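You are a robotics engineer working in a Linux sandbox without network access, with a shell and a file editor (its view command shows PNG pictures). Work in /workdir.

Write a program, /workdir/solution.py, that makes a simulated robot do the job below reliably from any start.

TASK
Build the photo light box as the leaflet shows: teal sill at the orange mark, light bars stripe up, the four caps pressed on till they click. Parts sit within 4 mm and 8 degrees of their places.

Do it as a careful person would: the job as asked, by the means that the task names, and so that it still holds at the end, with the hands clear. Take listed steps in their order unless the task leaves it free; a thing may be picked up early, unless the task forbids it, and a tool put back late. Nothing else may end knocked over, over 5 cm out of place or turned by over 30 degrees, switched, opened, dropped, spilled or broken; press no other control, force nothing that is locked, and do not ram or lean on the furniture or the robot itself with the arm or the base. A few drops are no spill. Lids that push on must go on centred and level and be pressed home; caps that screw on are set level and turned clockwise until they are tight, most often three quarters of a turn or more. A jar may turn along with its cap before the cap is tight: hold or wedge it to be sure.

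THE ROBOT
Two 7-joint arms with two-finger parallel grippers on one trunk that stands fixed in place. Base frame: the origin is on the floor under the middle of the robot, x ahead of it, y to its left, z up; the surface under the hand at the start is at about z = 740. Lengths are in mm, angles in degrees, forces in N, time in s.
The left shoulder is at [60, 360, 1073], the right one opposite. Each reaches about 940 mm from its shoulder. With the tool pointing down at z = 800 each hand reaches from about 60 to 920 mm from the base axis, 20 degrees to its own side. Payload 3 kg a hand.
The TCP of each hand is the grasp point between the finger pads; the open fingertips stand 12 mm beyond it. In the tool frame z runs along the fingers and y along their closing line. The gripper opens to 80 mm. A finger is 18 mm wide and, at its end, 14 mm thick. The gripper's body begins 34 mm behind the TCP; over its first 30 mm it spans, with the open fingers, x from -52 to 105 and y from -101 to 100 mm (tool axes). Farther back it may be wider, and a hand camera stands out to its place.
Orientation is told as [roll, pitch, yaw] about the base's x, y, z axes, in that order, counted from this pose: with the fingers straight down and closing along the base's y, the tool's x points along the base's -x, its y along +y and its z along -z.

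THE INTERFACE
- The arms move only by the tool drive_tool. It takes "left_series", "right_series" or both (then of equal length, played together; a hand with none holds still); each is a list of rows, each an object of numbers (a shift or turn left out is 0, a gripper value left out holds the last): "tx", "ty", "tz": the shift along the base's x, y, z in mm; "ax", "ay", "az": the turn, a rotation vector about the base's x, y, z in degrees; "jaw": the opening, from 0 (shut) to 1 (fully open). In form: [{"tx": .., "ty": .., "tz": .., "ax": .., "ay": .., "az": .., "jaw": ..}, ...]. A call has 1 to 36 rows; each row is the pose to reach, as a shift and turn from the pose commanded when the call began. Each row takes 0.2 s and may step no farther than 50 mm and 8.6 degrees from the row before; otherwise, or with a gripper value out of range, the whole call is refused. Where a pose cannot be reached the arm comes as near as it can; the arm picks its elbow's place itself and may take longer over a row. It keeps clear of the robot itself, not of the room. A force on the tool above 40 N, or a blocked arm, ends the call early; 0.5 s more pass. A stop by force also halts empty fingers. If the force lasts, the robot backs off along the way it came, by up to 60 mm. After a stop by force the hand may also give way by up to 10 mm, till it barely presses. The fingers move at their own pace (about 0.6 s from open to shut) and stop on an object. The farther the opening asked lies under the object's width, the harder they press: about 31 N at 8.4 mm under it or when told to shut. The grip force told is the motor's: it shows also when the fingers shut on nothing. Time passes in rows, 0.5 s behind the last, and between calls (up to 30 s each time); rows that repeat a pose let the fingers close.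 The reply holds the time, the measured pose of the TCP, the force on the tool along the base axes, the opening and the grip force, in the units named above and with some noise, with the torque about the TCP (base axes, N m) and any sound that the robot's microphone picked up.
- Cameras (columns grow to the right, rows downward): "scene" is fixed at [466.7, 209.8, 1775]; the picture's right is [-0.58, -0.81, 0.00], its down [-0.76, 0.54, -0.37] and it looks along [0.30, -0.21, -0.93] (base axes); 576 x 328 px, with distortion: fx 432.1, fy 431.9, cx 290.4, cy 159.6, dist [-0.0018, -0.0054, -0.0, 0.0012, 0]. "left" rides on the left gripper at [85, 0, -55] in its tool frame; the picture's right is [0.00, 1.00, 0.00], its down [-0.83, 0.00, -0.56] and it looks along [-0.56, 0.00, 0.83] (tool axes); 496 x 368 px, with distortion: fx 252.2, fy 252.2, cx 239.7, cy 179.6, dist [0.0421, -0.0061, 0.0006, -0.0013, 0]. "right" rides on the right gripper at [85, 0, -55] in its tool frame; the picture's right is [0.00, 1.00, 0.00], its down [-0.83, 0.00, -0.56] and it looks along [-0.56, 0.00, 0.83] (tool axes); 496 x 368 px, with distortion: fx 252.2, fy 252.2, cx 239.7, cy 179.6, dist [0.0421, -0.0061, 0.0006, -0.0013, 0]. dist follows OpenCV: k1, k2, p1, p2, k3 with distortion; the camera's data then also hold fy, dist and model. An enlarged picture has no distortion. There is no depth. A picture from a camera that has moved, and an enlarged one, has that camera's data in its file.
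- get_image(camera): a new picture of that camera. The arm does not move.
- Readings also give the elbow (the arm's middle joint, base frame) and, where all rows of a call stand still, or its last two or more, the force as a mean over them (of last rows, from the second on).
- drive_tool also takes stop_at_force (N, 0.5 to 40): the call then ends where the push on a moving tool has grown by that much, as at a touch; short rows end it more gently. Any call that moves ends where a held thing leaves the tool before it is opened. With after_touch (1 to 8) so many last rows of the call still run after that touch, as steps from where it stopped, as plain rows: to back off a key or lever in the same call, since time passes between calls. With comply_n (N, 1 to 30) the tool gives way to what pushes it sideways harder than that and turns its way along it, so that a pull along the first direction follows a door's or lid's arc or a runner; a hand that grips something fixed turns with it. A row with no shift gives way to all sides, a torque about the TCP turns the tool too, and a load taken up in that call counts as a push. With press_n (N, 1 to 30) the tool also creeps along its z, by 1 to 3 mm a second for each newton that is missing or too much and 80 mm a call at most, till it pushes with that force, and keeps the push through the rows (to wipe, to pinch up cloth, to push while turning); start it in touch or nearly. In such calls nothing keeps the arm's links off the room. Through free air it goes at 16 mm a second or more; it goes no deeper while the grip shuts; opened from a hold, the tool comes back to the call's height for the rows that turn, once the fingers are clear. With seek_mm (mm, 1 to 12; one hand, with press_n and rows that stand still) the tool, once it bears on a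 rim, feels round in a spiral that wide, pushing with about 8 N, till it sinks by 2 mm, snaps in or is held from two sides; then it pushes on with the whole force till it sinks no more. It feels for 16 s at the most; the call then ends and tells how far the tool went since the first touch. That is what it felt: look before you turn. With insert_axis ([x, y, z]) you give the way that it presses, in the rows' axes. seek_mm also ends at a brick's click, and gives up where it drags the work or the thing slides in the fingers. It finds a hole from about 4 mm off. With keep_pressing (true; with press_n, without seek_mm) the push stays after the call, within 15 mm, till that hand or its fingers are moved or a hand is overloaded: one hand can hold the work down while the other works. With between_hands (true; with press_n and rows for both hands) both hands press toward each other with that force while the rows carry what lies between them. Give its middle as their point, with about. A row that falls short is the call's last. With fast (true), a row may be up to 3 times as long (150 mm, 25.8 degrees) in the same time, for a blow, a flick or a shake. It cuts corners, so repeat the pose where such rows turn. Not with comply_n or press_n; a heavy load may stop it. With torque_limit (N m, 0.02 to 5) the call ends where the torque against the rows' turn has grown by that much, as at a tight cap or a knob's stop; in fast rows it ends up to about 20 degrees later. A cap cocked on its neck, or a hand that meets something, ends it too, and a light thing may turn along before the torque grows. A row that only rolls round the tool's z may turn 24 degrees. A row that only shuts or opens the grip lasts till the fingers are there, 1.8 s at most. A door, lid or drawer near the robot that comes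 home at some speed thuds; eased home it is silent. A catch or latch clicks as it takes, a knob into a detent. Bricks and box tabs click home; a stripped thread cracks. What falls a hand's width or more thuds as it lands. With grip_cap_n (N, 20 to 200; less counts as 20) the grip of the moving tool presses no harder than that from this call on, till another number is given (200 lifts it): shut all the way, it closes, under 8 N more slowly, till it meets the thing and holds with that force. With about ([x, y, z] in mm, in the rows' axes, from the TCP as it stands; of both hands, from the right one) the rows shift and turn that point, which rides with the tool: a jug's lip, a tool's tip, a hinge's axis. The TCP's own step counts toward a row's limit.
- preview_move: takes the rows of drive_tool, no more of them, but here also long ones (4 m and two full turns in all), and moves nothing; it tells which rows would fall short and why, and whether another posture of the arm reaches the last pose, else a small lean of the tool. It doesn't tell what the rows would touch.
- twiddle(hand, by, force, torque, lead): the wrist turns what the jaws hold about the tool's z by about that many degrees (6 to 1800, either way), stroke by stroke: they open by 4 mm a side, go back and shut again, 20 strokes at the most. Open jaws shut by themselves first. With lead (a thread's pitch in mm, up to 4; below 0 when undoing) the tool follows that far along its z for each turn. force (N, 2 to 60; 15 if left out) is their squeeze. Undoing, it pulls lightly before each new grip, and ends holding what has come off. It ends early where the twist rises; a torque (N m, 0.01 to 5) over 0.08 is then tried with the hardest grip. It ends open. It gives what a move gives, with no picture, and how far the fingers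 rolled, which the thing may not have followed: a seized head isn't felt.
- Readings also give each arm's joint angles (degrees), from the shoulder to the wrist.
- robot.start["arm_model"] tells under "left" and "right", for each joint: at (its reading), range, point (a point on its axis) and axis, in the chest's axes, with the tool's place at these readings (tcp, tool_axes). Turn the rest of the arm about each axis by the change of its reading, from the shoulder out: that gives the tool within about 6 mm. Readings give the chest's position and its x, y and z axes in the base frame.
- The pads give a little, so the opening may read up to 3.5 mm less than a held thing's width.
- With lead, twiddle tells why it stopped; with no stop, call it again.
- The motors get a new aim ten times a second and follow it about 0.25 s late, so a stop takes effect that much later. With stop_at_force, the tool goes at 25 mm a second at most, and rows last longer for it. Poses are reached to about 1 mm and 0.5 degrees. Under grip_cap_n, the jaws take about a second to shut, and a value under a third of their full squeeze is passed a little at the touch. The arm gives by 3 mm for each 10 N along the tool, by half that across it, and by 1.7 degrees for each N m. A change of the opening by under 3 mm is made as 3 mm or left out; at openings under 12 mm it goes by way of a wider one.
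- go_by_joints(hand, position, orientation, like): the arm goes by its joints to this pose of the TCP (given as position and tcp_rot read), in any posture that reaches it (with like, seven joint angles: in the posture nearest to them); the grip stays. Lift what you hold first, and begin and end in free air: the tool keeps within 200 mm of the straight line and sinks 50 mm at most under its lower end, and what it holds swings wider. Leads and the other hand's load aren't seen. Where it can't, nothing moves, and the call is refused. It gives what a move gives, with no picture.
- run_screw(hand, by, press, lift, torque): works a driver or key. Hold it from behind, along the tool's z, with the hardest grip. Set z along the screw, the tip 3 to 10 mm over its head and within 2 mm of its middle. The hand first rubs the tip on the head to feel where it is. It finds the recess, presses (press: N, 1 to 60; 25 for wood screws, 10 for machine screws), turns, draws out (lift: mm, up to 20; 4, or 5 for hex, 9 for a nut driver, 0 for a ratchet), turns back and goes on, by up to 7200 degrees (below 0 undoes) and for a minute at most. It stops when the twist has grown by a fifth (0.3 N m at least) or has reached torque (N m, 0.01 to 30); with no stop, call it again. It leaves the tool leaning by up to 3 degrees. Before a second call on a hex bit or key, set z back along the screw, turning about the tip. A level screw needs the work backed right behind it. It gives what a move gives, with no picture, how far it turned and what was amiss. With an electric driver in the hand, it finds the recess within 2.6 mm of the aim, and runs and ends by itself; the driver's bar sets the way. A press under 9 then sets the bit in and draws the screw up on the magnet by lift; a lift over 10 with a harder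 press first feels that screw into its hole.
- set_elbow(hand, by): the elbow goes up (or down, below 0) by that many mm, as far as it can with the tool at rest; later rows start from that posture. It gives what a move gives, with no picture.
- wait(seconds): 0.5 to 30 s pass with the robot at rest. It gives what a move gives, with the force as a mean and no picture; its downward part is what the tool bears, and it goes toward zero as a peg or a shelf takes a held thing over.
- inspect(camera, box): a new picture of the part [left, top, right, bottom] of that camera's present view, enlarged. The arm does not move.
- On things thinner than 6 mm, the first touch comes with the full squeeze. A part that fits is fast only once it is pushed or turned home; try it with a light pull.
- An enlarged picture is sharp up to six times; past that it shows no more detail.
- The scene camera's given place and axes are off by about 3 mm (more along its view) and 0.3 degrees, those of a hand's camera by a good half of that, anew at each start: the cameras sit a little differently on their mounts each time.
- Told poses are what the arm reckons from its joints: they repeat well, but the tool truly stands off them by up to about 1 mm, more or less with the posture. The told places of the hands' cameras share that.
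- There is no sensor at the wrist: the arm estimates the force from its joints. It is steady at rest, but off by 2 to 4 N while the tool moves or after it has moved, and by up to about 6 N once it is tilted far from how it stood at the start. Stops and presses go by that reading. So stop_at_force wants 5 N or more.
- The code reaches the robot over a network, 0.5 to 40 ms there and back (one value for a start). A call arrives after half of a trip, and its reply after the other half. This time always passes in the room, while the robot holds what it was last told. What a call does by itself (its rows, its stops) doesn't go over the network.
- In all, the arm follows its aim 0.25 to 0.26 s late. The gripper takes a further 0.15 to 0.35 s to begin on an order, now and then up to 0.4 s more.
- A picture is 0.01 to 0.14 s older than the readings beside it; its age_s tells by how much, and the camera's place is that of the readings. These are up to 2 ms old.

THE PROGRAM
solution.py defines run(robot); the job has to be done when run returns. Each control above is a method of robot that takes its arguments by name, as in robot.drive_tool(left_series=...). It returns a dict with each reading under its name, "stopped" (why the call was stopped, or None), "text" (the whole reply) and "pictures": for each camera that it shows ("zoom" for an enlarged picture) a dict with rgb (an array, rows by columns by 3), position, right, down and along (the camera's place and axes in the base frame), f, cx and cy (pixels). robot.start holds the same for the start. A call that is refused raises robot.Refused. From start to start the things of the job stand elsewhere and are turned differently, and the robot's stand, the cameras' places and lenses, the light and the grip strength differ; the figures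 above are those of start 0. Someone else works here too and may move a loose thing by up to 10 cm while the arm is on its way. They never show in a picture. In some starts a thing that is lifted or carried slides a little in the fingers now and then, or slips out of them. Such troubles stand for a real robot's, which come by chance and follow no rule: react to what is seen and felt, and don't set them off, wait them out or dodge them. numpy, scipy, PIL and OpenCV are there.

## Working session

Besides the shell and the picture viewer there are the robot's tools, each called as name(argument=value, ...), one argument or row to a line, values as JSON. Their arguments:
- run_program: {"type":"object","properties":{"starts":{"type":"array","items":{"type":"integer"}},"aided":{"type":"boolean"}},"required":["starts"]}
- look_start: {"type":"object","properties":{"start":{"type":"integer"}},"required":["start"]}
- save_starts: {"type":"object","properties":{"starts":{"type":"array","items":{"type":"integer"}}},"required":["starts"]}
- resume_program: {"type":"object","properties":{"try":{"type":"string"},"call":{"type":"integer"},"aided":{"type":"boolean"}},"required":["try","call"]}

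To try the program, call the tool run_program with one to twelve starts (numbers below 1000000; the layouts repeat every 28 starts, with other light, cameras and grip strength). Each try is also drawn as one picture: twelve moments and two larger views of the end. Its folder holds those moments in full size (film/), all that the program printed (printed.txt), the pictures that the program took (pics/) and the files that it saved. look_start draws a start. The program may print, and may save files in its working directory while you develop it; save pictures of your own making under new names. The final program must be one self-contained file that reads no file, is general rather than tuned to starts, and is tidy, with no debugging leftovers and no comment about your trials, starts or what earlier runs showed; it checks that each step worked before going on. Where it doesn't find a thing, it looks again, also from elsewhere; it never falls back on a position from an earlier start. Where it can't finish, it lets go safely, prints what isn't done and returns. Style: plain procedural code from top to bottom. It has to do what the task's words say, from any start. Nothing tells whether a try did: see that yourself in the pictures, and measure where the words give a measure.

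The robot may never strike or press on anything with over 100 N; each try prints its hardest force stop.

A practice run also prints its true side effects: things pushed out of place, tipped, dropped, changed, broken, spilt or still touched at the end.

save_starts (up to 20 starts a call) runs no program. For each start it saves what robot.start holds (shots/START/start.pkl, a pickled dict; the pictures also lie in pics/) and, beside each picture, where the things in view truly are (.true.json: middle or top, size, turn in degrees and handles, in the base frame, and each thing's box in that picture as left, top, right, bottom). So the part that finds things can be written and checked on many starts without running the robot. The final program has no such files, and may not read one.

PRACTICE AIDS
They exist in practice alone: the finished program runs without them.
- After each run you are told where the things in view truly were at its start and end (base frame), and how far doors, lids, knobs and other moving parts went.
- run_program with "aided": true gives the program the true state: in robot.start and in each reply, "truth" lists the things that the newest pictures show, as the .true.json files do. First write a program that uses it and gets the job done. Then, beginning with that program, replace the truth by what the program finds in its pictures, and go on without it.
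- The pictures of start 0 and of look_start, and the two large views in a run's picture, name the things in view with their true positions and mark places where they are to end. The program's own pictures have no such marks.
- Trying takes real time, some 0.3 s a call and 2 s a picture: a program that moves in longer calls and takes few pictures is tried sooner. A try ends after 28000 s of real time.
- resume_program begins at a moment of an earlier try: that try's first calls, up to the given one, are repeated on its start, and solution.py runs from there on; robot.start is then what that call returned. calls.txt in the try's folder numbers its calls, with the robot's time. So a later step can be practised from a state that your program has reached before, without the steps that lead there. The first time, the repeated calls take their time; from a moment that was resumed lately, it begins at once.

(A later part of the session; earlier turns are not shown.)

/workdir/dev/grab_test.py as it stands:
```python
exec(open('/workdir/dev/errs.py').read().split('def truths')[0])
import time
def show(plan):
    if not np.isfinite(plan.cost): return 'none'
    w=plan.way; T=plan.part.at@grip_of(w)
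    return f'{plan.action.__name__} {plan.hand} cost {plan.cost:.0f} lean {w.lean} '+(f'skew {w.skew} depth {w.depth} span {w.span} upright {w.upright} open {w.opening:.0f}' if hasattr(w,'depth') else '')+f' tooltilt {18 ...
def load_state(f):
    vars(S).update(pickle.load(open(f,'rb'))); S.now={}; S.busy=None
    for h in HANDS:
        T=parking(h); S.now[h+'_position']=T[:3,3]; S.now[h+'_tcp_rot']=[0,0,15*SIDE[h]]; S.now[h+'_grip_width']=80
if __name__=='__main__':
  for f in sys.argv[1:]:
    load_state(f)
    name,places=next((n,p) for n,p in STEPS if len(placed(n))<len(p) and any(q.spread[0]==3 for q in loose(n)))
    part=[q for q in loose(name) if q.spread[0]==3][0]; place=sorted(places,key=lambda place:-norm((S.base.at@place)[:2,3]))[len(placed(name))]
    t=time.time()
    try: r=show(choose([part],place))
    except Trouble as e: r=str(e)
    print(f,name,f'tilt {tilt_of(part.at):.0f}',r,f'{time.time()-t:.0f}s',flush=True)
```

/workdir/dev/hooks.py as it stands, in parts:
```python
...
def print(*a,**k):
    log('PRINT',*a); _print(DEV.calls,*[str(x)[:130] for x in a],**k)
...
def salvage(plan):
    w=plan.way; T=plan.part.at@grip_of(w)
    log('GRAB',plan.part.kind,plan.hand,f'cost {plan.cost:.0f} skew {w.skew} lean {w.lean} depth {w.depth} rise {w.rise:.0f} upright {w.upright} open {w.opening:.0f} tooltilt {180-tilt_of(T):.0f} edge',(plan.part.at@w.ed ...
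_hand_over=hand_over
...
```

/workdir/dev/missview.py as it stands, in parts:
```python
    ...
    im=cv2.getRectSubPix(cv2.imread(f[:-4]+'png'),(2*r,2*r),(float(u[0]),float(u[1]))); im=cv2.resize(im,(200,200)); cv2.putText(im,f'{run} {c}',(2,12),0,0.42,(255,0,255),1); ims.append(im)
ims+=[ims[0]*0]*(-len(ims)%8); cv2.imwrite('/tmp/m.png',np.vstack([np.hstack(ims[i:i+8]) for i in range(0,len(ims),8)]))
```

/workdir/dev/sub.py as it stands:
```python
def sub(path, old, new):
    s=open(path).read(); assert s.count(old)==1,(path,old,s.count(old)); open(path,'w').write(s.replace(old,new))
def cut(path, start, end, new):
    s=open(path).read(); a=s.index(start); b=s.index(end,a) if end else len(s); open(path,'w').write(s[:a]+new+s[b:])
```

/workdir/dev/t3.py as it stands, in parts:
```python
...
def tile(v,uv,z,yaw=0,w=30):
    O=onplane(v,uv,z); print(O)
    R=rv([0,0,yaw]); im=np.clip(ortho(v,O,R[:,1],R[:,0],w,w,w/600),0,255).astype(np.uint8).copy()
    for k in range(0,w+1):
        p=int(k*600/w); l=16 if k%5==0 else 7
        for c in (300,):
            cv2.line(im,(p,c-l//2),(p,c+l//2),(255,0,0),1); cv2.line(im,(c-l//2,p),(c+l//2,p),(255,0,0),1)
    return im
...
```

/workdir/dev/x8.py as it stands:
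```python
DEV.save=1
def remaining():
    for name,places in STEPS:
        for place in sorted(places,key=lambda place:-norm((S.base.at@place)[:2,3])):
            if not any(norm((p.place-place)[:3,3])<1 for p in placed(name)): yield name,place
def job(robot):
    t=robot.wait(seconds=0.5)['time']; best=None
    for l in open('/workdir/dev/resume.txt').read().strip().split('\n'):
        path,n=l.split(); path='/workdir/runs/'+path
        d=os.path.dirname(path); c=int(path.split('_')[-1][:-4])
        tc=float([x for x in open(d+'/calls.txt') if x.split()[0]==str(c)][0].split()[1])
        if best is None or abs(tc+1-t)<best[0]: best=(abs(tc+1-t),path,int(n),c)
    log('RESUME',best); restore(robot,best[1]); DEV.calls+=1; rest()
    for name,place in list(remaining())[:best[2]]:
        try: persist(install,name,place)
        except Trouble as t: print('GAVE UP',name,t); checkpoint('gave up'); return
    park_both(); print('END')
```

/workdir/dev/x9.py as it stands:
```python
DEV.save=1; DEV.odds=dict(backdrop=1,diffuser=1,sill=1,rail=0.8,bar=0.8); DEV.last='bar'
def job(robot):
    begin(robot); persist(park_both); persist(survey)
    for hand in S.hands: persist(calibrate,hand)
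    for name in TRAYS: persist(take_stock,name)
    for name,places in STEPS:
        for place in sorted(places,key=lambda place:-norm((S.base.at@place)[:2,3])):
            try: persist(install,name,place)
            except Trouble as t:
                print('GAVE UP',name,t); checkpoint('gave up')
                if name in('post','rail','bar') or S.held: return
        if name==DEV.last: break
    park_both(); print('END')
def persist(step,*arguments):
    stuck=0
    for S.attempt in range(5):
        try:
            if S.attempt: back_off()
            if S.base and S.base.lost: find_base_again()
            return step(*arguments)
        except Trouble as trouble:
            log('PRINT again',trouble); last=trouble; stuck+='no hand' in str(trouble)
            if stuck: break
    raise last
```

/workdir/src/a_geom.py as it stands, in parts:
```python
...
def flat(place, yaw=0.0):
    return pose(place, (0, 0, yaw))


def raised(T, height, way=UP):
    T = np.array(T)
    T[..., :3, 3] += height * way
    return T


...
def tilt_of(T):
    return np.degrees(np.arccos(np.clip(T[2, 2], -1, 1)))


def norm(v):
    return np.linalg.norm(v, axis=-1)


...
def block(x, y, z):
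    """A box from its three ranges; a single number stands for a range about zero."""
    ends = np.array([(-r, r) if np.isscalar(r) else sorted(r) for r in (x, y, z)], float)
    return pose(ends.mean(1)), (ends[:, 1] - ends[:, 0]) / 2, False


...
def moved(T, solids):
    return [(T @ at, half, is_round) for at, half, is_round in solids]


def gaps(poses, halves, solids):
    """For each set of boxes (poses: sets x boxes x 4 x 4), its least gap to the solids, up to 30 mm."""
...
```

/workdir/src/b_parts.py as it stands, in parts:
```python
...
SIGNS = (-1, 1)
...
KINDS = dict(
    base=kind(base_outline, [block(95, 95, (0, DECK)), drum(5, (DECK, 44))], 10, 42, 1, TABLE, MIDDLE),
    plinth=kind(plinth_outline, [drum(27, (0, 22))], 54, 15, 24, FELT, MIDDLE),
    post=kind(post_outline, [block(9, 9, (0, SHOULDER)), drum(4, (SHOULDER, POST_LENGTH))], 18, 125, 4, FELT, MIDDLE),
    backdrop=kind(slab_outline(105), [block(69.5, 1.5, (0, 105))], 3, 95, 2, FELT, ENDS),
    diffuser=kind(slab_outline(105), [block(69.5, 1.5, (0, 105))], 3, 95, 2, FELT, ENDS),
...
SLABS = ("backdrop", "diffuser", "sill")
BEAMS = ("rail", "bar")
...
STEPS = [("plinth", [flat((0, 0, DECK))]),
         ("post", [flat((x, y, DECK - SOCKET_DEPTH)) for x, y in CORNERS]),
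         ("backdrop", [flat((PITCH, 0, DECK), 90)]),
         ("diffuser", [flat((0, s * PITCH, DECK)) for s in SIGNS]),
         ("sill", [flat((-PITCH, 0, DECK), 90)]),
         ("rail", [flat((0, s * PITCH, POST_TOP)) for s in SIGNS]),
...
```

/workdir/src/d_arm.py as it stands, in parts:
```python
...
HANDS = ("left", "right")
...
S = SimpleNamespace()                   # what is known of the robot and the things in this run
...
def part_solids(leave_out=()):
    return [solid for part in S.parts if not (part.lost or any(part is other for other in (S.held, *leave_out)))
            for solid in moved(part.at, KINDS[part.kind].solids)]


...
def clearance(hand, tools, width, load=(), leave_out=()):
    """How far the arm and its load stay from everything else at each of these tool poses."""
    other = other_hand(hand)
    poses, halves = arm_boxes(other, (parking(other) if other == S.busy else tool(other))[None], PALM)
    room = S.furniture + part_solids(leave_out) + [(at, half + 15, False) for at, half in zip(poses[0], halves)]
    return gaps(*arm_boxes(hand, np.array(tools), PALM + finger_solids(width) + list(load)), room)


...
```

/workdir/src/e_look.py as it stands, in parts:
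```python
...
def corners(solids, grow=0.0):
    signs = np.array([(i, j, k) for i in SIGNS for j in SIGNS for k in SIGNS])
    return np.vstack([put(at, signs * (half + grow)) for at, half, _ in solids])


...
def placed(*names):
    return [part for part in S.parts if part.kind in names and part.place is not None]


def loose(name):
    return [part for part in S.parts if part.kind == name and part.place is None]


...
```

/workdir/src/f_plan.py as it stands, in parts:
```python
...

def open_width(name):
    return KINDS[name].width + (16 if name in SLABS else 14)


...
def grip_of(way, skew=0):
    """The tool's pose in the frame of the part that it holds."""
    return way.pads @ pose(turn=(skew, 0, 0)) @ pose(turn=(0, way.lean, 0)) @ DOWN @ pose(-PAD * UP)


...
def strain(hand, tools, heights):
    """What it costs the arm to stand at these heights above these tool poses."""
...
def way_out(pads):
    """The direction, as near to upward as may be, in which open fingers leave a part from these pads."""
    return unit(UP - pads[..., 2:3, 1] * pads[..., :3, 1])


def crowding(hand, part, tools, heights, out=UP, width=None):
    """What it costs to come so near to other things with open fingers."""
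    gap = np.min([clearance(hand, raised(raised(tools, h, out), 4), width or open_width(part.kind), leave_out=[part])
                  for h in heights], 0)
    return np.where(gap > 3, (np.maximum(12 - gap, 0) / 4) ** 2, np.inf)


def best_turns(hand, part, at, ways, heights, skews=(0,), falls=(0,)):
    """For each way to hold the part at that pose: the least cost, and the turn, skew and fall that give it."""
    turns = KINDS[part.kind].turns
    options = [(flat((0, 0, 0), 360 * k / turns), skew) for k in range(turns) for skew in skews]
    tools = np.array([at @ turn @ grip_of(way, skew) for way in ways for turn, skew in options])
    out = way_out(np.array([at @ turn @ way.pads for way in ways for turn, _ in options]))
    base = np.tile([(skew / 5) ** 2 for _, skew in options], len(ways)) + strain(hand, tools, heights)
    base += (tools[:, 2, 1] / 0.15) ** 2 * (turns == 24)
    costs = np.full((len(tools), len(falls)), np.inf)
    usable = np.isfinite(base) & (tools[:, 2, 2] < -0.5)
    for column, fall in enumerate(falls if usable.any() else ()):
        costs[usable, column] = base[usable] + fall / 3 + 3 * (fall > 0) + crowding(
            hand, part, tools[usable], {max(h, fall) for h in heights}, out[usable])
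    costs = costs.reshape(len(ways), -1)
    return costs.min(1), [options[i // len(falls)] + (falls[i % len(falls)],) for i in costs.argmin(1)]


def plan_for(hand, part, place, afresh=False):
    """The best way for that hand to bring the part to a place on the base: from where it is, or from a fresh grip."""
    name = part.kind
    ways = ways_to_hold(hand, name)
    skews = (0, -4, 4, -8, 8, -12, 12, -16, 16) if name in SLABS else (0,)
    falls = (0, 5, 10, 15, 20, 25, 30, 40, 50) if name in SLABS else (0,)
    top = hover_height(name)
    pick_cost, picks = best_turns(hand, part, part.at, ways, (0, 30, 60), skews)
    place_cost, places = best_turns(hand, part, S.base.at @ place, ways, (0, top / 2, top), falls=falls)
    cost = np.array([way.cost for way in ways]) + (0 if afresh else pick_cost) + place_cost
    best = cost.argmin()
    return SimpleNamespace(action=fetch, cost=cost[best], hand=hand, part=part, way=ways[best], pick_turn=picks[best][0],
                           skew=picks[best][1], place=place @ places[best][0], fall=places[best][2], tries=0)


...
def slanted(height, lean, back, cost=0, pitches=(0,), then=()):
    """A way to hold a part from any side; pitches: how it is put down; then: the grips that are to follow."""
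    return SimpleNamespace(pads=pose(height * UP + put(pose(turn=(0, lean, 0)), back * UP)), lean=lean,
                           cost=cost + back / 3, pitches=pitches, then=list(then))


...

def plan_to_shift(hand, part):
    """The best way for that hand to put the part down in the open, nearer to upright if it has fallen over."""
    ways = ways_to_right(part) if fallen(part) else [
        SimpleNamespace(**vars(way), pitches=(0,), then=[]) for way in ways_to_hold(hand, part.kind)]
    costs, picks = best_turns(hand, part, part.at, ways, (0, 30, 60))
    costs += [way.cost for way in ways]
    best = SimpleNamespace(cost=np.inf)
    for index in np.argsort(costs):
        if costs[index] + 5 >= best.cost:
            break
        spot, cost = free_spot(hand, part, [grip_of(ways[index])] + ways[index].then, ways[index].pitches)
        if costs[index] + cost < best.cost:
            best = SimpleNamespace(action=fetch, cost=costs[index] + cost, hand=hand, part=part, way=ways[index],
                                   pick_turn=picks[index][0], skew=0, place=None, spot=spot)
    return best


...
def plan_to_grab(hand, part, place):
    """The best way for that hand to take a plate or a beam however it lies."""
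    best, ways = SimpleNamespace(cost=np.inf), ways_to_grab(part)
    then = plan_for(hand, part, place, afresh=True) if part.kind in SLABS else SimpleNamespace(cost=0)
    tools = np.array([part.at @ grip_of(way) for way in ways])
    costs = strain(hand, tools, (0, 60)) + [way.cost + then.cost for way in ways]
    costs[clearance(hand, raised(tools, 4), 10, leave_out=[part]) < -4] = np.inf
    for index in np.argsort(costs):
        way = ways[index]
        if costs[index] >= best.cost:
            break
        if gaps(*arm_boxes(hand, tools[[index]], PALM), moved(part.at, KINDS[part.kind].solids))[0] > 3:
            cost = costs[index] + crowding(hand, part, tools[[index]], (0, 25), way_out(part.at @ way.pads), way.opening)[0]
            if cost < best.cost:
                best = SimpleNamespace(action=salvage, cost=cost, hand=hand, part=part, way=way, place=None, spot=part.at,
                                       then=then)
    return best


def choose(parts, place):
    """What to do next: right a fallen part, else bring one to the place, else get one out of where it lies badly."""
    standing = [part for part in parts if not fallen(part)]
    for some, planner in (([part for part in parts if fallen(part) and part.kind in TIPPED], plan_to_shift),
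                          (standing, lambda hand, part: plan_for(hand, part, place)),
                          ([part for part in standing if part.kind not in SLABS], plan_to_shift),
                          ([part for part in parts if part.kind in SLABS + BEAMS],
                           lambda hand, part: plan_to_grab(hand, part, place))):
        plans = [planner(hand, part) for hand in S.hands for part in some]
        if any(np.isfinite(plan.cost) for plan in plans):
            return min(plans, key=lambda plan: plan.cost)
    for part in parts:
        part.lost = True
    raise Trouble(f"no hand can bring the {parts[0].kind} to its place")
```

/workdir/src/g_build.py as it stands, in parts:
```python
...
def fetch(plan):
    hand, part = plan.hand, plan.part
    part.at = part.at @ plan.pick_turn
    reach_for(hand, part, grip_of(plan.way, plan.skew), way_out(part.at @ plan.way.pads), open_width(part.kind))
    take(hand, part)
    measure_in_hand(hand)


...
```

```bash
cd /workdir; python3 - <<'E'
exec(open('dev/sub.py').read())
sub('src/f_plan.py','''def open_width(name):
    return KINDS[name].width + (16 if name in SLABS else 14)
''','''def open_width(name, skew=0):
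    return KINDS[name].width + (16 if name in SLABS else 14 + abs(skew) / 2)
''')
sub('src/f_plan.py','''    base = np.tile([(skew / 5) ** 2 for _, skew in options], len(ways)) + strain(hand, tools, heights)
''','''    base = np.tile([skew ** 2 / max(1.5 * max(skews), 1) for _, skew in options], len(ways)) + strain(hand, tools, heights)
    base += whim(len(tools))
''')
sub('src/f_plan.py','''            hand, part, tools[usable], {max(h, fall) for h in heights}, out[usable])''','''            hand, part, tools[usable], {max(h, fall) for h in heights}, out[usable], open_width(part.kind, max(skews)))''')
sub('src/f_plan.py','''def best_turns(''','''def whim(count):
    """Costs drawn by lot, so that a step that has failed is tried in other ways."""
    return np.random.default_rng(S.attempt).uniform(0, 4 * max(S.attempt - 1, 0), count)


def best_turns(''')
sub('src/f_plan.py','''def plan_to_shift(hand, part):''','''def plan_to_shift(hand, part, skews=(0,)):''')
sub('src/f_plan.py','''best_turns(hand, part, part.at, ways, (0, 30, 60))
''','''best_turns(hand, part, part.at, ways, (0, 30, 60), skews)
''')
sub('src/f_plan.py','''pick_turn=picks[index][0], skew=0, place=None''','''pick_turn=picks[index][0], skew=picks[index][1], place=None''')
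sub('src/f_plan.py','''[way.cost + then.cost for way in ways]
''','''[way.cost + then.cost for way in ways] + whim(len(ways))
''')
sub('src/f_plan.py','''                          ([part for part in parts if part.kind in SLABS + BEAMS],
''','''                          ([part for part in parts if part.kind == "post"],
                           lambda hand, part: plan_to_shift(hand, part, (-20, 20, -40, 40))),
                          ([part for part in parts if part.kind in SLABS + BEAMS],
''')
sub('src/g_build.py',"way_out(part.at @ plan.way.pads), open_width(part.kind))","way_out(part.at @ plan.way.pads), open_width(part.kind, plan.skew))")
sub('dev/grab_test.py',"span {w.span}","rise {w.rise:.0f}")
sub('dev/grab_test.py',"f'{plan.action.__name__} {plan.hand}","f'{plan.action.__name__} {getattr(plan,\"skew\",0)} {plan.hand}")
sub('dev/grab_test.py',"S.busy=None","S.busy=None; S.attempt=0")
E
grep "found post" runs/021_start0/log.txt | head -3; grep "FOUND post" runs/021_start0/log.txt | head -3;  OMP_NUM_THREADS=1 python3 dev/grab_test.py runs/021_start8/state_315.pkl runs/021_start2/state_205.pkl; cat dev/dropview.py | head -30
```

```text
== checkpoint found post call 817 t 1569.8
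== checkpoint found post call 858 t 1666.5
== checkpoint found post call 969 t 1836.7
FOUND post [781.58  -3.66 749.1 ] tilt 90 74s ('err', array([-1.42,  0.34,  0.1 ]), 90)
FOUND post [752.24  -9.63 851.99] tilt 0 56s ('err', array([-0.76,  1.37,  0.99]), 0)
FOUND post [781.1   23.35 749.07] tilt 90 73s ('err', array([-1.9 , 27.35,  0.07]), 90)
runs/021_start8/state_315.pkl post tilt 90 no hand can bring the post to its place 0s
runs/021_start2/state_205.pkl post tilt 90 fetch 20 right cost 50 lean 90  tooltilt 92 1s
import sys,glob,pickle
exec(open('/workdir/dev/errs.py').read().split('def truths')[0])
run,kinds,view,size,cols=sys.argv[1],sys.argv[2].split(','),int(sys.argv[3]),int(sys.argv[4]),int(sys.argv[5])
ims=[]
for f in sorted(glob.glob(f'/workdir/runs/{run}_*/drop_*.pkl')):
    d=pickle.load(open(f,'rb'))
    if d['kind'] not in kinds: continue
    v=d['views'][view]; p=project(v,np.r_[d['lost'][:2,3],760][None])[0]
    im=cv2.getRectSubPix(v['image'],(size,size),tuple(map(float,p))); im=cv2.resize(im,(300,300),interpolation=cv2.INTER_CUBIC)
    cv2.putText(im,f.split('/')[-2][9:]+'/'+f.split('_')[-2],(3,14),0,0.5,(255,0,255),1); ims.append(im)
while len(ims)%cols: ims.append(0*ims[0])
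cv2.imwrite('/workdir/m.png',np.vstack([np.hstack(ims[i:i+cols]) for i in range(0,len(ims),cols)])[...,::-1])
```

```bash
cd /workdir; cat > dev/map.py <<'E'
exec(open('/workdir/dev/grab_test.py').read().split("if __name__")[0])
def draw(f,size=400):
    load_state(f); P=[q for q in S.parts if q.spread[0]==3 and q.place is None]; c=P[-1].at[:2,3] if P else S.base.at[:2,3]
    c=(c+S.base.at[:2,3]*0.3)/1.3; im=np.full((size,size,3),235,np.uint8); k=size/520
    def poly(solid,col,t):
        p=(corners([solid])[:,:2]-c)[:,::-1]*-k+size/2; cv2.polylines(im,[cv2.convexHull((p*16).astype(np.int32))],True,col,t,cv2.LINE_AA,4)
    for s in S.furniture[1:]: poly(s,(90,150,180),1)
    for q in S.parts:
        for s in moved(q.at,KINDS[q.kind].solids): poly(s,(0,0,255) if any(q is p for p in P) else (0,0,0),1)
    for h in HANDS:
        cv2.circle(im,tuple(((S.shoulder[h][:2]-c)[::-1]*-k+size/2).astype(int).tolist()),int(790*k),(0,160,0),1)
    cv2.putText(im,f[5:-4]+' '+' '.join(f'{p.kind} {tilt_of(p.at):.0f} z{(p.at@KINDS[p.kind].solids[0][0])[2,3]:.0f}' for p in P),(2,12),0,0.38,(255,0,255),1); return im
ims=[draw(f) for f in sys.argv[1:]]; n=min(4,len(ims)); ims+=[ims[0]*0]*(-len(ims)%n)
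cv2.imwrite('/tmp/m.png',np.vstack([np.hstack(ims[i:i+n]) for i in range(0,len(ims),n)]))
E
grep -h "found backdrop\|found sill" runs/028_start{56,57,60,61}/log.txt | head -12; python3 dev/map.py runs/021_start8/state_315.pkl runs/021_start2/state_205.pkl runs/021_start0/state_817.pkl runs/028_start56/state_246.pkl runs/028_start57/state_247.pkl 2>&1 | tail -1; ls runs/028_start56/state_2*
```

```text
== checkpoint found backdrop call 248 t 330.0
== checkpoint found sill call 595 t 886.5
== checkpoint found sill call 716 t 1101.0
== checkpoint found sill call 772 t 1208.3
== checkpoint found backdrop call 249 t 334.8
== checkpoint found sill call 581 t 885.6
== checkpoint found backdrop call 238 t 325.0
== checkpoint found sill call 590 t 836.0
== checkpoint found sill call 634 t 918.8
== checkpoint found backdrop call 224 t 284.2
== checkpoint found sill call 518 t 739.1
FileNotFoundError: [Errno 2] No such file or directory: 'runs/028_start56/state_246.pkl'
runs/028_start56/state_206.pkl
runs/028_start56/state_220.pkl
runs/028_start56/state_248.pkl
runs/028_start56/state_263.pkl
runs/028_start56/state_291.pkl
```

```bash
cd /workdir; sed -i "s/checkpoint('gave up')/log('== gave up',DEV.calls)/" dev/x9.py dev/x8.py; grep -h "found diffuser" runs/028_start59/log.txt | tail -1; python3 dev/map.py runs/021_start8/state_315.pkl runs/021_start2/state_205.pkl runs/021_start0/state_817.pkl runs/028_start56/state_248.pkl runs/028_start57/state_249.pkl runs/028_start60/state_238.pkl runs/028_start61/state_518.pkl runs/028_start59/state_477.pkl
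```

```text
== checkpoint found diffuser call 477 t 732.5
```

View /tmp/m.png

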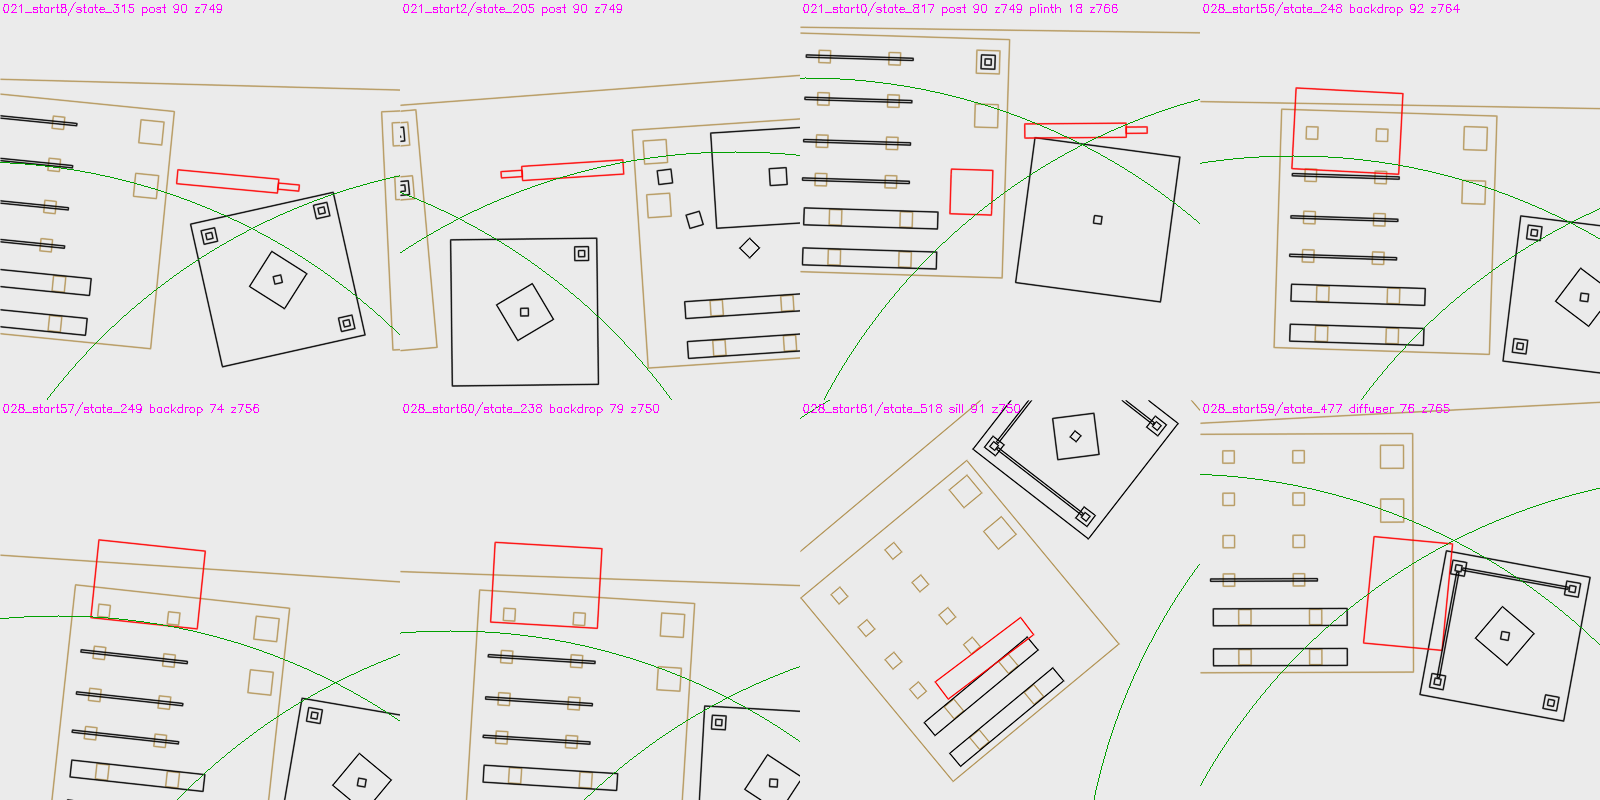

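```bash
cd /workdir; cat > /tmp/e1.py <<'E'
exec(open('/workdir/dev/grab_test.py').read().split("if __name__")[0])
for f in sys.argv[1:]:
    load_state(f); part=[q for q in loose('post') if q.spread[0]==3][0]; print(f)
    for hand in HANDS:
        res=[]
        for along,lean,skew,roll,k in product((15,40,70,100,120,145),(45,65,90,115,135),(0,-20,20,-40,40,-60,60),(0,-20,20),range(4)):
            for s in SIGNS:
                T=part.at@flat((0,0,0),90*k+roll)@grip_of(slanted(along,s*lean,6),skew)
                if T[2,2]<-0.5: res.append((T,(along,s*lean,skew,roll,k)))
        T=np.array([r[0] for r in res]); st=strain(hand,T,(0,60)); ok=np.isfinite(st)
        if not ok.any(): print(hand,'no reach'); continue
        T=T[ok]; P=[r[1] for r,o in zip(res,ok) if o]; st=st[ok]
        g=np.array([min(clearance(hand,raised(T[[i]],4+h),open_width('post',P[i][2]),leave_out=[part])[0] for h in(0,30,60)) for i in range(len(T))])
        print(hand,len(T),(g>3).sum(),[(P[i],round(g[i]),round(st[i],1)) for i in np.argsort(-g)[:7]])
E
OMP_NUM_THREADS=1 python3 /tmp/e1.py runs/021_start8/state_315.pkl runs/021_start0/state_817.pkl
```

```text
runs/021_start8/state_315.pkl
left 325 0 [((15, -115, 0, 20, 3), -4, np.float64(0.2)), ((15, 115, 0, 20, 1), -4, np.float64(0.1)), ((40, 115, -20, 20, 1), -4, np.float64(0.9)), ((40, -115, 20, 20, 3), -4, np.float64(1.0)), ((15, -115, 20, 20, 3), -4, np.float64(0.7)), ((15, 115, 20, 0, 1), -5, np.float64(1.8)), ((15, -115, -20, 0, 3), -5, np.float64(1.1))]
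right 245 0 [((100, 90, -20, 20, 1), -15, np.float64(2.0)), ((120, 90, 60, 20, 1), -16, np.float64(1.0)), ((120, -90, -60, 20, 3), -16, np.float64(0.9)), ((100, 90, 60, 20, 1), -16, np.float64(2.2)), ((100, -90, -60, 20, 3), -16, np.float64(2.1)), ((120, 90, -20, 20, 1), -19, np.float64(0.9)), ((120, 90, 40, 20, 1), -19, np.float64(1.0))]
runs/021_start0/state_817.pkl
left 448 1 [((15, 90, -40, 0, 2), 5, np.float64(1.4)), ((15, -65, 60, 0, 0), 2, np.float64(0.2)), ((15, 90, -60, 0, 2), 2, np.float64(1.4)), ((15, -90, 40, 0, 0), 1, np.float64(1.5)), ((15, 90, -40, 20, 2), -2, np.float64(0.2)), ((15, -90, 40, 20, 0), -2, np.float64(0.2)), ((15, -65, 40, 0, 0), -2, np.float64(0.4))]
right 473 0 [((15, -65, 60, 0, 0), 2, np.float64(0.4)), ((15, -90, 40, 20, 0), -2, np.float64(2.2)), ((15, 90, -40, 20, 2), -2, np.float64(1.4)), ((145, -90, -60, 0, 0), -2, np.float64(1.2)), ((145, 90, 60, 0, 2), -2, np.float64(1.4)), ((145, 65, 60, 20, 2), -3, np.float64(0.6)), ((145, -65, -60, 20, 0), -3, np.float64(0.4))]
```

```bash
cd /workdir; python3 - <<'E'
exec(open('dev/sub.py').read())
sub('src/f_plan.py','''    """What it costs to come so near to other things with open fingers."""
''','''    """What it costs to come so near to other things with open fingers, or to catch another part in shutting them."""
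''')
sub('src/f_plan.py','''    return np.where(gap > 3, (np.maximum(12 - gap, 0) / 4) ** 2, np.inf)
''','''    pads, half, _ = block(9, KINDS[part.kind].width / 2, (-6, 12))
    caught = gaps(raised(tools, min(heights), out)[:, None] @ pads, half[None], part_solids([part])) < -0.5
    return np.where(gap > 3, (np.maximum(12 - gap, 0) / 4) ** 2 + 25 * caught, np.inf)
''')
E
cat > /tmp/e2.py <<'E'
exec(open('/workdir/dev/grab_test.py').read().split("if __name__")[0])
import glob
for f in sorted(glob.glob(sys.argv[1]+'/state_*.pkl'),key=lambda f:int(f.split('_')[-1][:-4])):
    load_state(f)
    todo=[(n,p) for n,ps in STEPS for p in sorted(ps,key=lambda place:-norm((S.base.at@place)[:2,3]))[len(placed(n)):]]
    if not todo: continue
    name,place=todo[0]; t=time.time(); pl=choose(loose(name),place); print(name,show(pl),pl.way.pads[:3,3],f'{time.time()-t:.1f}')
E
OMP_NUM_THREADS=1 python3 /tmp/e2.py runs/022_start29; grep PLAN runs/022_start29/log.txt
```

```text
post fetch 0 left cost 0 lean 0  tooltilt 0 [  0.   0. 125.] 0.2
post fetch 0 right cost 0 lean 0  tooltilt 0 [  0.   0. 125.] 0.1
post fetch 0 right cost 0 lean -10  tooltilt 10 [  0.   0. 125.] 0.1
post fetch 0 left cost 1 lean -10  tooltilt 10 [  0.   0. 125.] 0.0
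backdrop fetch 4 left cost 2 lean 0  tooltilt 0 [ 0.  0. 95.] 1.0
diffuser fetch 0 left cost 0 lean 0  tooltilt 0 [ 0.  0. 95.] 2.6
diffuser fetch 0 left cost 0 lean 0  tooltilt 0 [ 0.  0. 95.] 1.3
sill fetch 0 left cost 17 lean 20  tooltilt 20 [-30.   0.  23.] 1.5
rail fetch 0 left cost 2 lean 0  tooltilt 0 [0. 0. 4.] 0.6
rail fetch 0 left cost 2 lean 0  tooltilt 0 [-15.   0.  10.] 0.3
bar fetch 0 right cost 2 lean 0  tooltilt 0 [0. 0. 5.] 0.5
bar fetch 0 right cost 2 lean 0  tooltilt 0 [0. 0. 5.] 0.3
cap fetch 0 right cost 32 lean 0  tooltilt 0 [ 0.  0. 10.] 0.7
cap fetch 0 right cost 32 lean 0  tooltilt 0 [ 0.  0. 10.] 0.5
cap fetch 0 right cost 32 lean 10  tooltilt 10 [ 0.   0.  11.5] 0.4
cap fetch 0 right cost 32 lean 0  tooltilt 0 [ 0.  0. 10.] 0.2
roof fetch 0 right cost 0 lean 0  tooltilt 0 [ 0.  0. 20.] 0.2
PLAN plinth left 1.3 -10 [ 0.    0.   16.52] 0 0
PLAN post left 0.1 0 [  0.   0. 125.] 0 0
PLAN post right 0.1 0 [  0.   0. 125.] 0 0
PLAN post right 0.4 -10 [  0.   0. 125.] 0 0
PLAN post left 0.9 -10 [  0.   0. 125.] 0 0
PLAN backdrop left 1.6 0 [ 0.  0. 95.] 4 0
PLAN diffuser left 0.2 0 [ 0.  0. 95.] 0 0
PLAN diffuser left 0.2 0 [ 0.  0. 95.] 0 0
PLAN sill left 16.6 20 [-30.   0.  23.] 0 25
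PLAN rail left 2.1 0 [0. 0. 4.] 0 0
PLAN rail left 2.0 0 [-15.   0.  10.] 0 0
PLAN bar right 1.5 0 [0. 0. 5.] 0 0
PLAN bar right 1.5 0 [0. 0. 5.] 0 0
PLAN cap right 6.7 0 [ 0.  0. 10.] 0 0
PLAN cap right 6.7 0 [ 0.  0. 10.] 0 0
PLAN cap right 6.7 10 [ 0.    0.   11.52] 0 0
PLAN cap right 6.8 0 [ 0.  0. 10.] 0 0
PLAN roof right 0.1 0 [ 0.  0. 20.] 0 0
```

```bash
cd /workdir; wc -l src/*.py; cat src/f_plan.py
```

```text
  116 src/a_geom.py
  167 src/b_parts.py
  137 src/c_fit.py
  249 src/d_arm.py
  325 src/e_look.py
  209 src/e_lost.py
  241 src/f_plan.py
  472 src/g_build.py
   96 src/h_run.py
 2012 total
# ---------------------------------------------------------------- choosing a hand and a grip

# How far above its place a part first meets something.
ENTRY = dict(base=0, plinth=12, post=SOCKET_DEPTH, backdrop=POST_TOP - DECK, diffuser=POST_TOP - DECK,
             sill=POST_TOP - DECK, rail=27.5, bar=19.5, cap=9.5, roof=15)
TIPPED = ("plinth", "post", "cap")      # these can be tipped up between the fingers when they have fallen over


def open_width(name, skew=0):
    return KINDS[name].width + (16 if name in SLABS else 14 + abs(skew) / 2)


def hover_height(name):
    return ENTRY[name] + (46 if name in SLABS else 25)


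def grip_of(way, skew=0):
    """The tool's pose in the frame of the part that it holds."""
    return way.pads @ pose(turn=(skew, 0, 0)) @ pose(turn=(0, way.lean, 0)) @ DOWN @ pose(-PAD * UP)


def dip_of(lean):
    """How much lower the fingertips' corners come when the tool leans about the pads."""
    return 9.5 * np.sin(np.radians(abs(lean))) - PAD_TIP * (1 - np.cos(np.radians(lean)))


def ways_to_hold(hand, name):
    """The ways to hold a part: where the pads sit, how the tool leans and what that costs in sureness."""
    tall = name in SLABS or name == "post"
    ways = []
    for lean in (0, -10, 10, -20, 20, -30, 30, -40, 40, -45, 45, -50, 50):
        dip = dip_of(lean)
        for along in (0, -15, 15, -30, 30, -45, 45) if name in SLABS + BEAMS else (0,):
            for higher in (0, 4) if name in SLABS else (0,) if tall else (0, 6 + dip, 9) if name in BEAMS else (dip,):
                for yaw in range(0, 180, 15) if name == "roof" else (0,):
                    ways.append(SimpleNamespace(
                        pads=flat((along, 0, KINDS[name].grip_height + higher), yaw), lean=lean,
                        cost=(lean / (20 if tall else 12)) ** 2 + (along / 30) ** 2 + higher / 4 * (name in SLABS + BEAMS)))
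    tools = np.array([grip_of(way) for way in ways])
    room = gaps(tools[:, None] @ np.array([s[0] for s in PALM]), np.array([s[1] for s in PALM]), KINDS[name].solids)
    for way, T in zip(ways, tools):
        view = foreseen(hand, T)
        way.cost += 3 * (not inside(view, project(view, KINDS[name].tips), 12).any())
    return [way for way, gap in zip(ways, room) if gap > 2]


def strain(hand, tools, heights):
    """What it costs the arm to stand at these heights above these tool poses."""
    cost = np.zeros(len(tools))
    for height in heights:
        span, twist, _, _ = posture(hand, raised(tools, height))
        here = (np.maximum(span - STRETCH_LIMIT + 30, 0) / 20) ** 2 + (np.maximum(np.abs(twist) - 135, 0) / 15) ** 2
        here += 0.002 * np.abs(twist - 45 * SIDE[hand])
        cost = np.maximum(cost, np.where((span < STRETCH_LIMIT) & (np.abs(twist) < TWIST_LIMIT - 4), here, np.inf))
    return cost


def way_out(pads):
    """The direction, as near to upward as may be, in which open fingers leave a part from these pads."""
    return unit(UP - pads[..., 2:3, 1] * pads[..., :3, 1])


def crowding(hand, part, tools, heights, out=UP, width=None):
    """What it costs to come so near to other things with open fingers, or to catch another part in shutting them."""
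    gap = np.min([clearance(hand, raised(raised(tools, h, out), 4), width or open_width(part.kind), leave_out=[part])
                  for h in heights], 0)
    pads, half, _ = block(9, KINDS[part.kind].width / 2, (-6, 12))
    caught = gaps(raised(tools, min(heights), out)[:, None] @ pads, half[None], part_solids([part])) < -0.5
    return np.where(gap > 3, (np.maximum(12 - gap, 0) / 4) ** 2 + 25 * caught, np.inf)


def whim(count):
    """Costs drawn by lot, so that a step that has failed is tried in other ways."""
    return np.random.default_rng(S.attempt).uniform(0, 4 * max(S.attempt - 1, 0), count)


def best_turns(hand, part, at, ways, heights, skews=(0,), falls=(0,)):
    """For each way to hold the part at that pose: the least cost, and the turn, skew and fall that give it."""
    turns = KINDS[part.kind].turns
    options = [(flat((0, 0, 0), 360 * k / turns), skew) for k in range(turns) for skew in skews]
    tools = np.array([at @ turn @ grip_of(way, skew) for way in ways for turn, skew in options])
    out = way_out(np.array([at @ turn @ way.pads for way in ways for turn, _ in options]))
    base = np.tile([skew ** 2 / max(1.5 * max(skews), 1) for _, skew in options], len(ways)) + strain(hand, tools, heights)
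    base += whim(len(tools))
    base += (tools[:, 2, 1] / 0.15) ** 2 * (turns == 24)
    costs = np.full((len(tools), len(falls)), np.inf)
    usable = np.isfinite(base) & (tools[:, 2, 2] < -0.5)
    for column, fall in enumerate(falls if usable.any() else ()):
        costs[usable, column] = base[usable] + fall / 3 + 3 * (fall > 0) + crowding(
            hand, part, tools[usable], {max(h, fall) for h in heights}, out[usable], open_width(part.kind, max(skews)))
    costs = costs.reshape(len(ways), -1)
    return costs.min(1), [options[i // len(falls)] + (falls[i % len(falls)],) for i in costs.argmin(1)]


def plan_for(hand, part, place, afresh=False):
    """The best way for that hand to bring the part to a place on the base: from where it is, or from a fresh grip."""
    name = part.kind
    ways = ways_to_hold(hand, name)
    skews = (0, -4, 4, -8, 8, -12, 12, -16, 16) if name in SLABS else (0,)
    falls = (0, 5, 10, 15, 20, 25, 30, 40, 50) if name in SLABS else (0,)
    top = hover_height(name)
    pick_cost, picks = best_turns(hand, part, part.at, ways, (0, 30, 60), skews)
    place_cost, places = best_turns(hand, part, S.base.at @ place, ways, (0, top / 2, top), falls=falls)
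    cost = np.array([way.cost for way in ways]) + (0 if afresh else pick_cost) + place_cost
    best = cost.argmin()
    return SimpleNamespace(action=fetch, cost=cost[best], hand=hand, part=part, way=ways[best], pick_turn=picks[best][0],
                           skew=picks[best][1], place=place @ places[best][0], fall=places[best][2], tries=0)


def free_spot(hand, part, grips, pitches=(0,), room=14):
    """The best place on a tray for the part, pitched by one of these angles, that allows these grips; and its cost."""
    middle, half, _ = KINDS[part.kind].solids[0]
    half = half + (room - 14, 0, 0)
    lies = [pose(turn=(0, pitch, 0)) for pitch in pitches]
    lies = [raised(lie, np.abs(lie[2, :3]) @ half + S.base.at[2, 3] - TABLE) @ inv(middle) for lie in lies]
    spots = []
    for name, tray in S.trays.items():
        low, high = np.array([TRAYS[name]["x"], TRAYS[name]["y"]]).T
        poses = np.array([flat((x, y, 0), yaw) for x in range(low[0], high[0], 22) for y in range(low[1], high[1], 22)
                          for yaw in range(0, 360, 45)])
        poses = (poses[:, None] @ lies).reshape(-1, 4, 4)
        centres, extent = (poses @ middle)[:, :2, 3], np.abs(poses[:, :2, :3]) @ half + 10
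        poses = tray @ poses[((centres - extent > low) & (centres + extent < high)).all(1)]
        spots += list(poses[gaps((poses @ middle)[:, None], half[None], S.holders + part_solids([part])) > 14])
    spots = np.reshape(spots, (-1, 4, 4))
    cost = norm(spots[:, :3, 3] - part.at[:3, 3]) / 200 + 1 - (spots @ grips[0])[:, :3, 0] @ (part.at @ grips[0])[:3, 0]
    for grip in grips:
        cost += np.where((spots @ grip)[:, 2, 2] < -0.4, strain(hand, spots @ grip, (0, 60)), np.inf)
    spots, cost = spots[np.isfinite(cost)], cost[np.isfinite(cost)]
    if not len(spots):
        return part.origin, np.inf
    cost += sum(crowding(hand, part, spots @ grip, (0,)) for grip in grips)
    return spots[cost.argmin()], cost.min()


def fallen(part):
    return tilt_of(part.at) > 50


def slanted(height, lean, back, cost=0, pitches=(0,), then=()):
    """A way to hold a part from any side; pitches: how it is put down; then: the grips that are to follow."""
    return SimpleNamespace(pads=pose(height * UP + put(pose(turn=(0, lean, 0)), back * UP)), lean=lean,
                           cost=cost + back / 3, pitches=pitches, then=list(then))


def ways_to_right(part):
    """The ways to tip a fallen part up by a quarter turn, or else to lay it down where that can be done."""
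    post = part.kind == "post"
    height = KINDS["post"].grip_height if post else KINDS[part.kind].solids[0][0][2, 3]
    sides = [(s, back) for s in SIGNS for back in (3, 6, 9, 12)]
    if tilt_of(part.at) > 135:
        ways = [slanted(height, s * 135, back, 0, (-s * 108,)) for s, back in sides]
        return ways + [slanted(height, 180, 3, 30, (180,), [grip_of(slanted(height, -135, 9))])]
    tipping = slanted(height, -55 if post else -45, 9)
    return [slanted(height, s * lean, back, lean / 20, (0,) if post else (-s * 18,))
            for s, back in sides for lean in ((45, 55, 65) if post else (45,))] + [
        slanted(along, s * lean, back, 30 + abs(lean - 90) / 5, (-s * 90,), [flat((0, 0, 0), 90 + s * 90) @ grip_of(tipping)])
        for s, back in sides for lean in (65, 90, 115) for along in ((70, 30, 115) if post else (height,))]


def plan_to_shift(hand, part, skews=(0,)):
    """The best way for that hand to put the part down in the open, nearer to upright if it has fallen over."""
    ways = ways_to_right(part) if fallen(part) else [
        SimpleNamespace(**vars(way), pitches=(0,), then=[]) for way in ways_to_hold(hand, part.kind)]
    costs, picks = best_turns(hand, part, part.at, ways, (0, 30, 60), skews)
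    costs += [way.cost for way in ways]
    best = SimpleNamespace(cost=np.inf)
    for index in np.argsort(costs):
        if costs[index] + 5 >= best.cost:
            break
        spot, cost = free_spot(hand, part, [grip_of(ways[index])] + ways[index].then, ways[index].pitches)
        if costs[index] + cost < best.cost:
            best = SimpleNamespace(action=fetch, cost=costs[index] + cost, hand=hand, part=part, way=ways[index],
                                   pick_turn=picks[index][0], skew=picks[index][1], place=None, spot=spot)
    return best


def sides_of(name):
    """Frames in the middle of a box-shaped part, turned in all 24 ways, with its half sizes along their axes."""
    middle, half, _ = KINDS[name].solids[0]
    frames = [middle @ pose(turn=turn) for turn in Rotation.create_group("O").as_rotvec(degrees=True)]
    return [(frame, (half @ np.abs(frame[:3, :3])).round(1)) for frame in frames]


def ways_to_grab(part):
    """The ways to take a plate or a beam by any edge from above, with the fingers askew to it if need be."""
    ways = []
    for (frame, (length, width, height)), skew, lean in product(
            sides_of(part.kind), range(-65, 66, 5), (0, -20, 20, -40, 40)):
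        askew, plate, lying = pose(turn=(skew, 0, 0)), width < 2, part.at @ frame
        axes, gain = lying @ askew @ pose(turn=(0, lean, 0)), (lying @ askew - lying)[2, 2]
        if width > 15 or axes[2, 2] < 0.55 or (gain < -0.05 if plate else abs(skew) > 30):
            continue
        upright = frame[2, 2] > 0.5 or (frame[2, 2] < -0.5 and part.kind != "bar")
        for along, depth in product(np.unique(np.linspace(-1, 1, 7) * max(length - 14, 0)),
                                    (3, 6) if height < 2 else (7, 12, 17)):
            edge, slant = frame @ pose((along, 0, height)), (depth + dip_of(lean) + 2) * np.tan(np.radians(skew))
            ways.append(SimpleNamespace(
                edge=edge, skew=skew, lean=lean, depth=depth, upright=upright, rise=2 * height * gain * plate,
                pads=edge @ askew @ pose((0, -slant / 2, PAD_TIP - depth)), opening=2 * width + abs(slant) + 11,
                cost=(skew / (25 if plate else 12)) ** 2 + (lean / 20) ** 2 + (along / 30) ** 2 + 60 / depth + 12 * (not upright)))
    return ways


def plan_to_grab(hand, part, place):
    """The best way for that hand to take a plate or a beam however it lies."""
    best, ways = SimpleNamespace(cost=np.inf), ways_to_grab(part)
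    then = plan_for(hand, part, place, afresh=True) if part.kind in SLABS else SimpleNamespace(cost=0)
    tools = np.array([part.at @ grip_of(way) for way in ways])
    costs = strain(hand, tools, (0, 60)) + [way.cost + then.cost for way in ways] + whim(len(ways))
    costs[clearance(hand, raised(tools, 4), 10, leave_out=[part]) < -4] = np.inf
    for index in np.argsort(costs):
        way = ways[index]
        if costs[index] >= best.cost:
            break
        if gaps(*arm_boxes(hand, tools[[index]], PALM), moved(part.at, KINDS[part.kind].solids))[0] > 3:
            cost = costs[index] + crowding(hand, part, tools[[index]], (0, 25), way_out(part.at @ way.pads), way.opening)[0]
            if cost < best.cost:
                best = SimpleNamespace(action=salvage, cost=cost, hand=hand, part=part, way=way, place=None, spot=part.at,
                                       then=then)
    return best


def choose(parts, place):
    """What to do next: right a fallen part, else bring one to the place, else get one out of where it lies badly."""
    standing = [part for part in parts if not fallen(part)]
    for some, planner in (([part for part in parts if fallen(part) and part.kind in TIPPED], plan_to_shift),
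                          (standing, lambda hand, part: plan_for(hand, part, place)),
                          ([part for part in standing if part.kind not in SLABS], plan_to_shift),
                          ([part for part in parts if part.kind == "post"],
                           lambda hand, part: plan_to_shift(hand, part, (-20, 20, -40, 40))),
                          ([part for part in parts if part.kind in SLABS + BEAMS],
                           lambda hand, part: plan_to_grab(hand, part, place))):
        plans = [planner(hand, part) for hand in S.hands for part in some]
        if any(np.isfinite(plan.cost) for plan in plans):
            return min(plans, key=lambda plan: plan.cost)
    for part in parts:
        part.lost = True
    raise Trouble(f"no hand can bring the {parts[0].kind} to its place")
```

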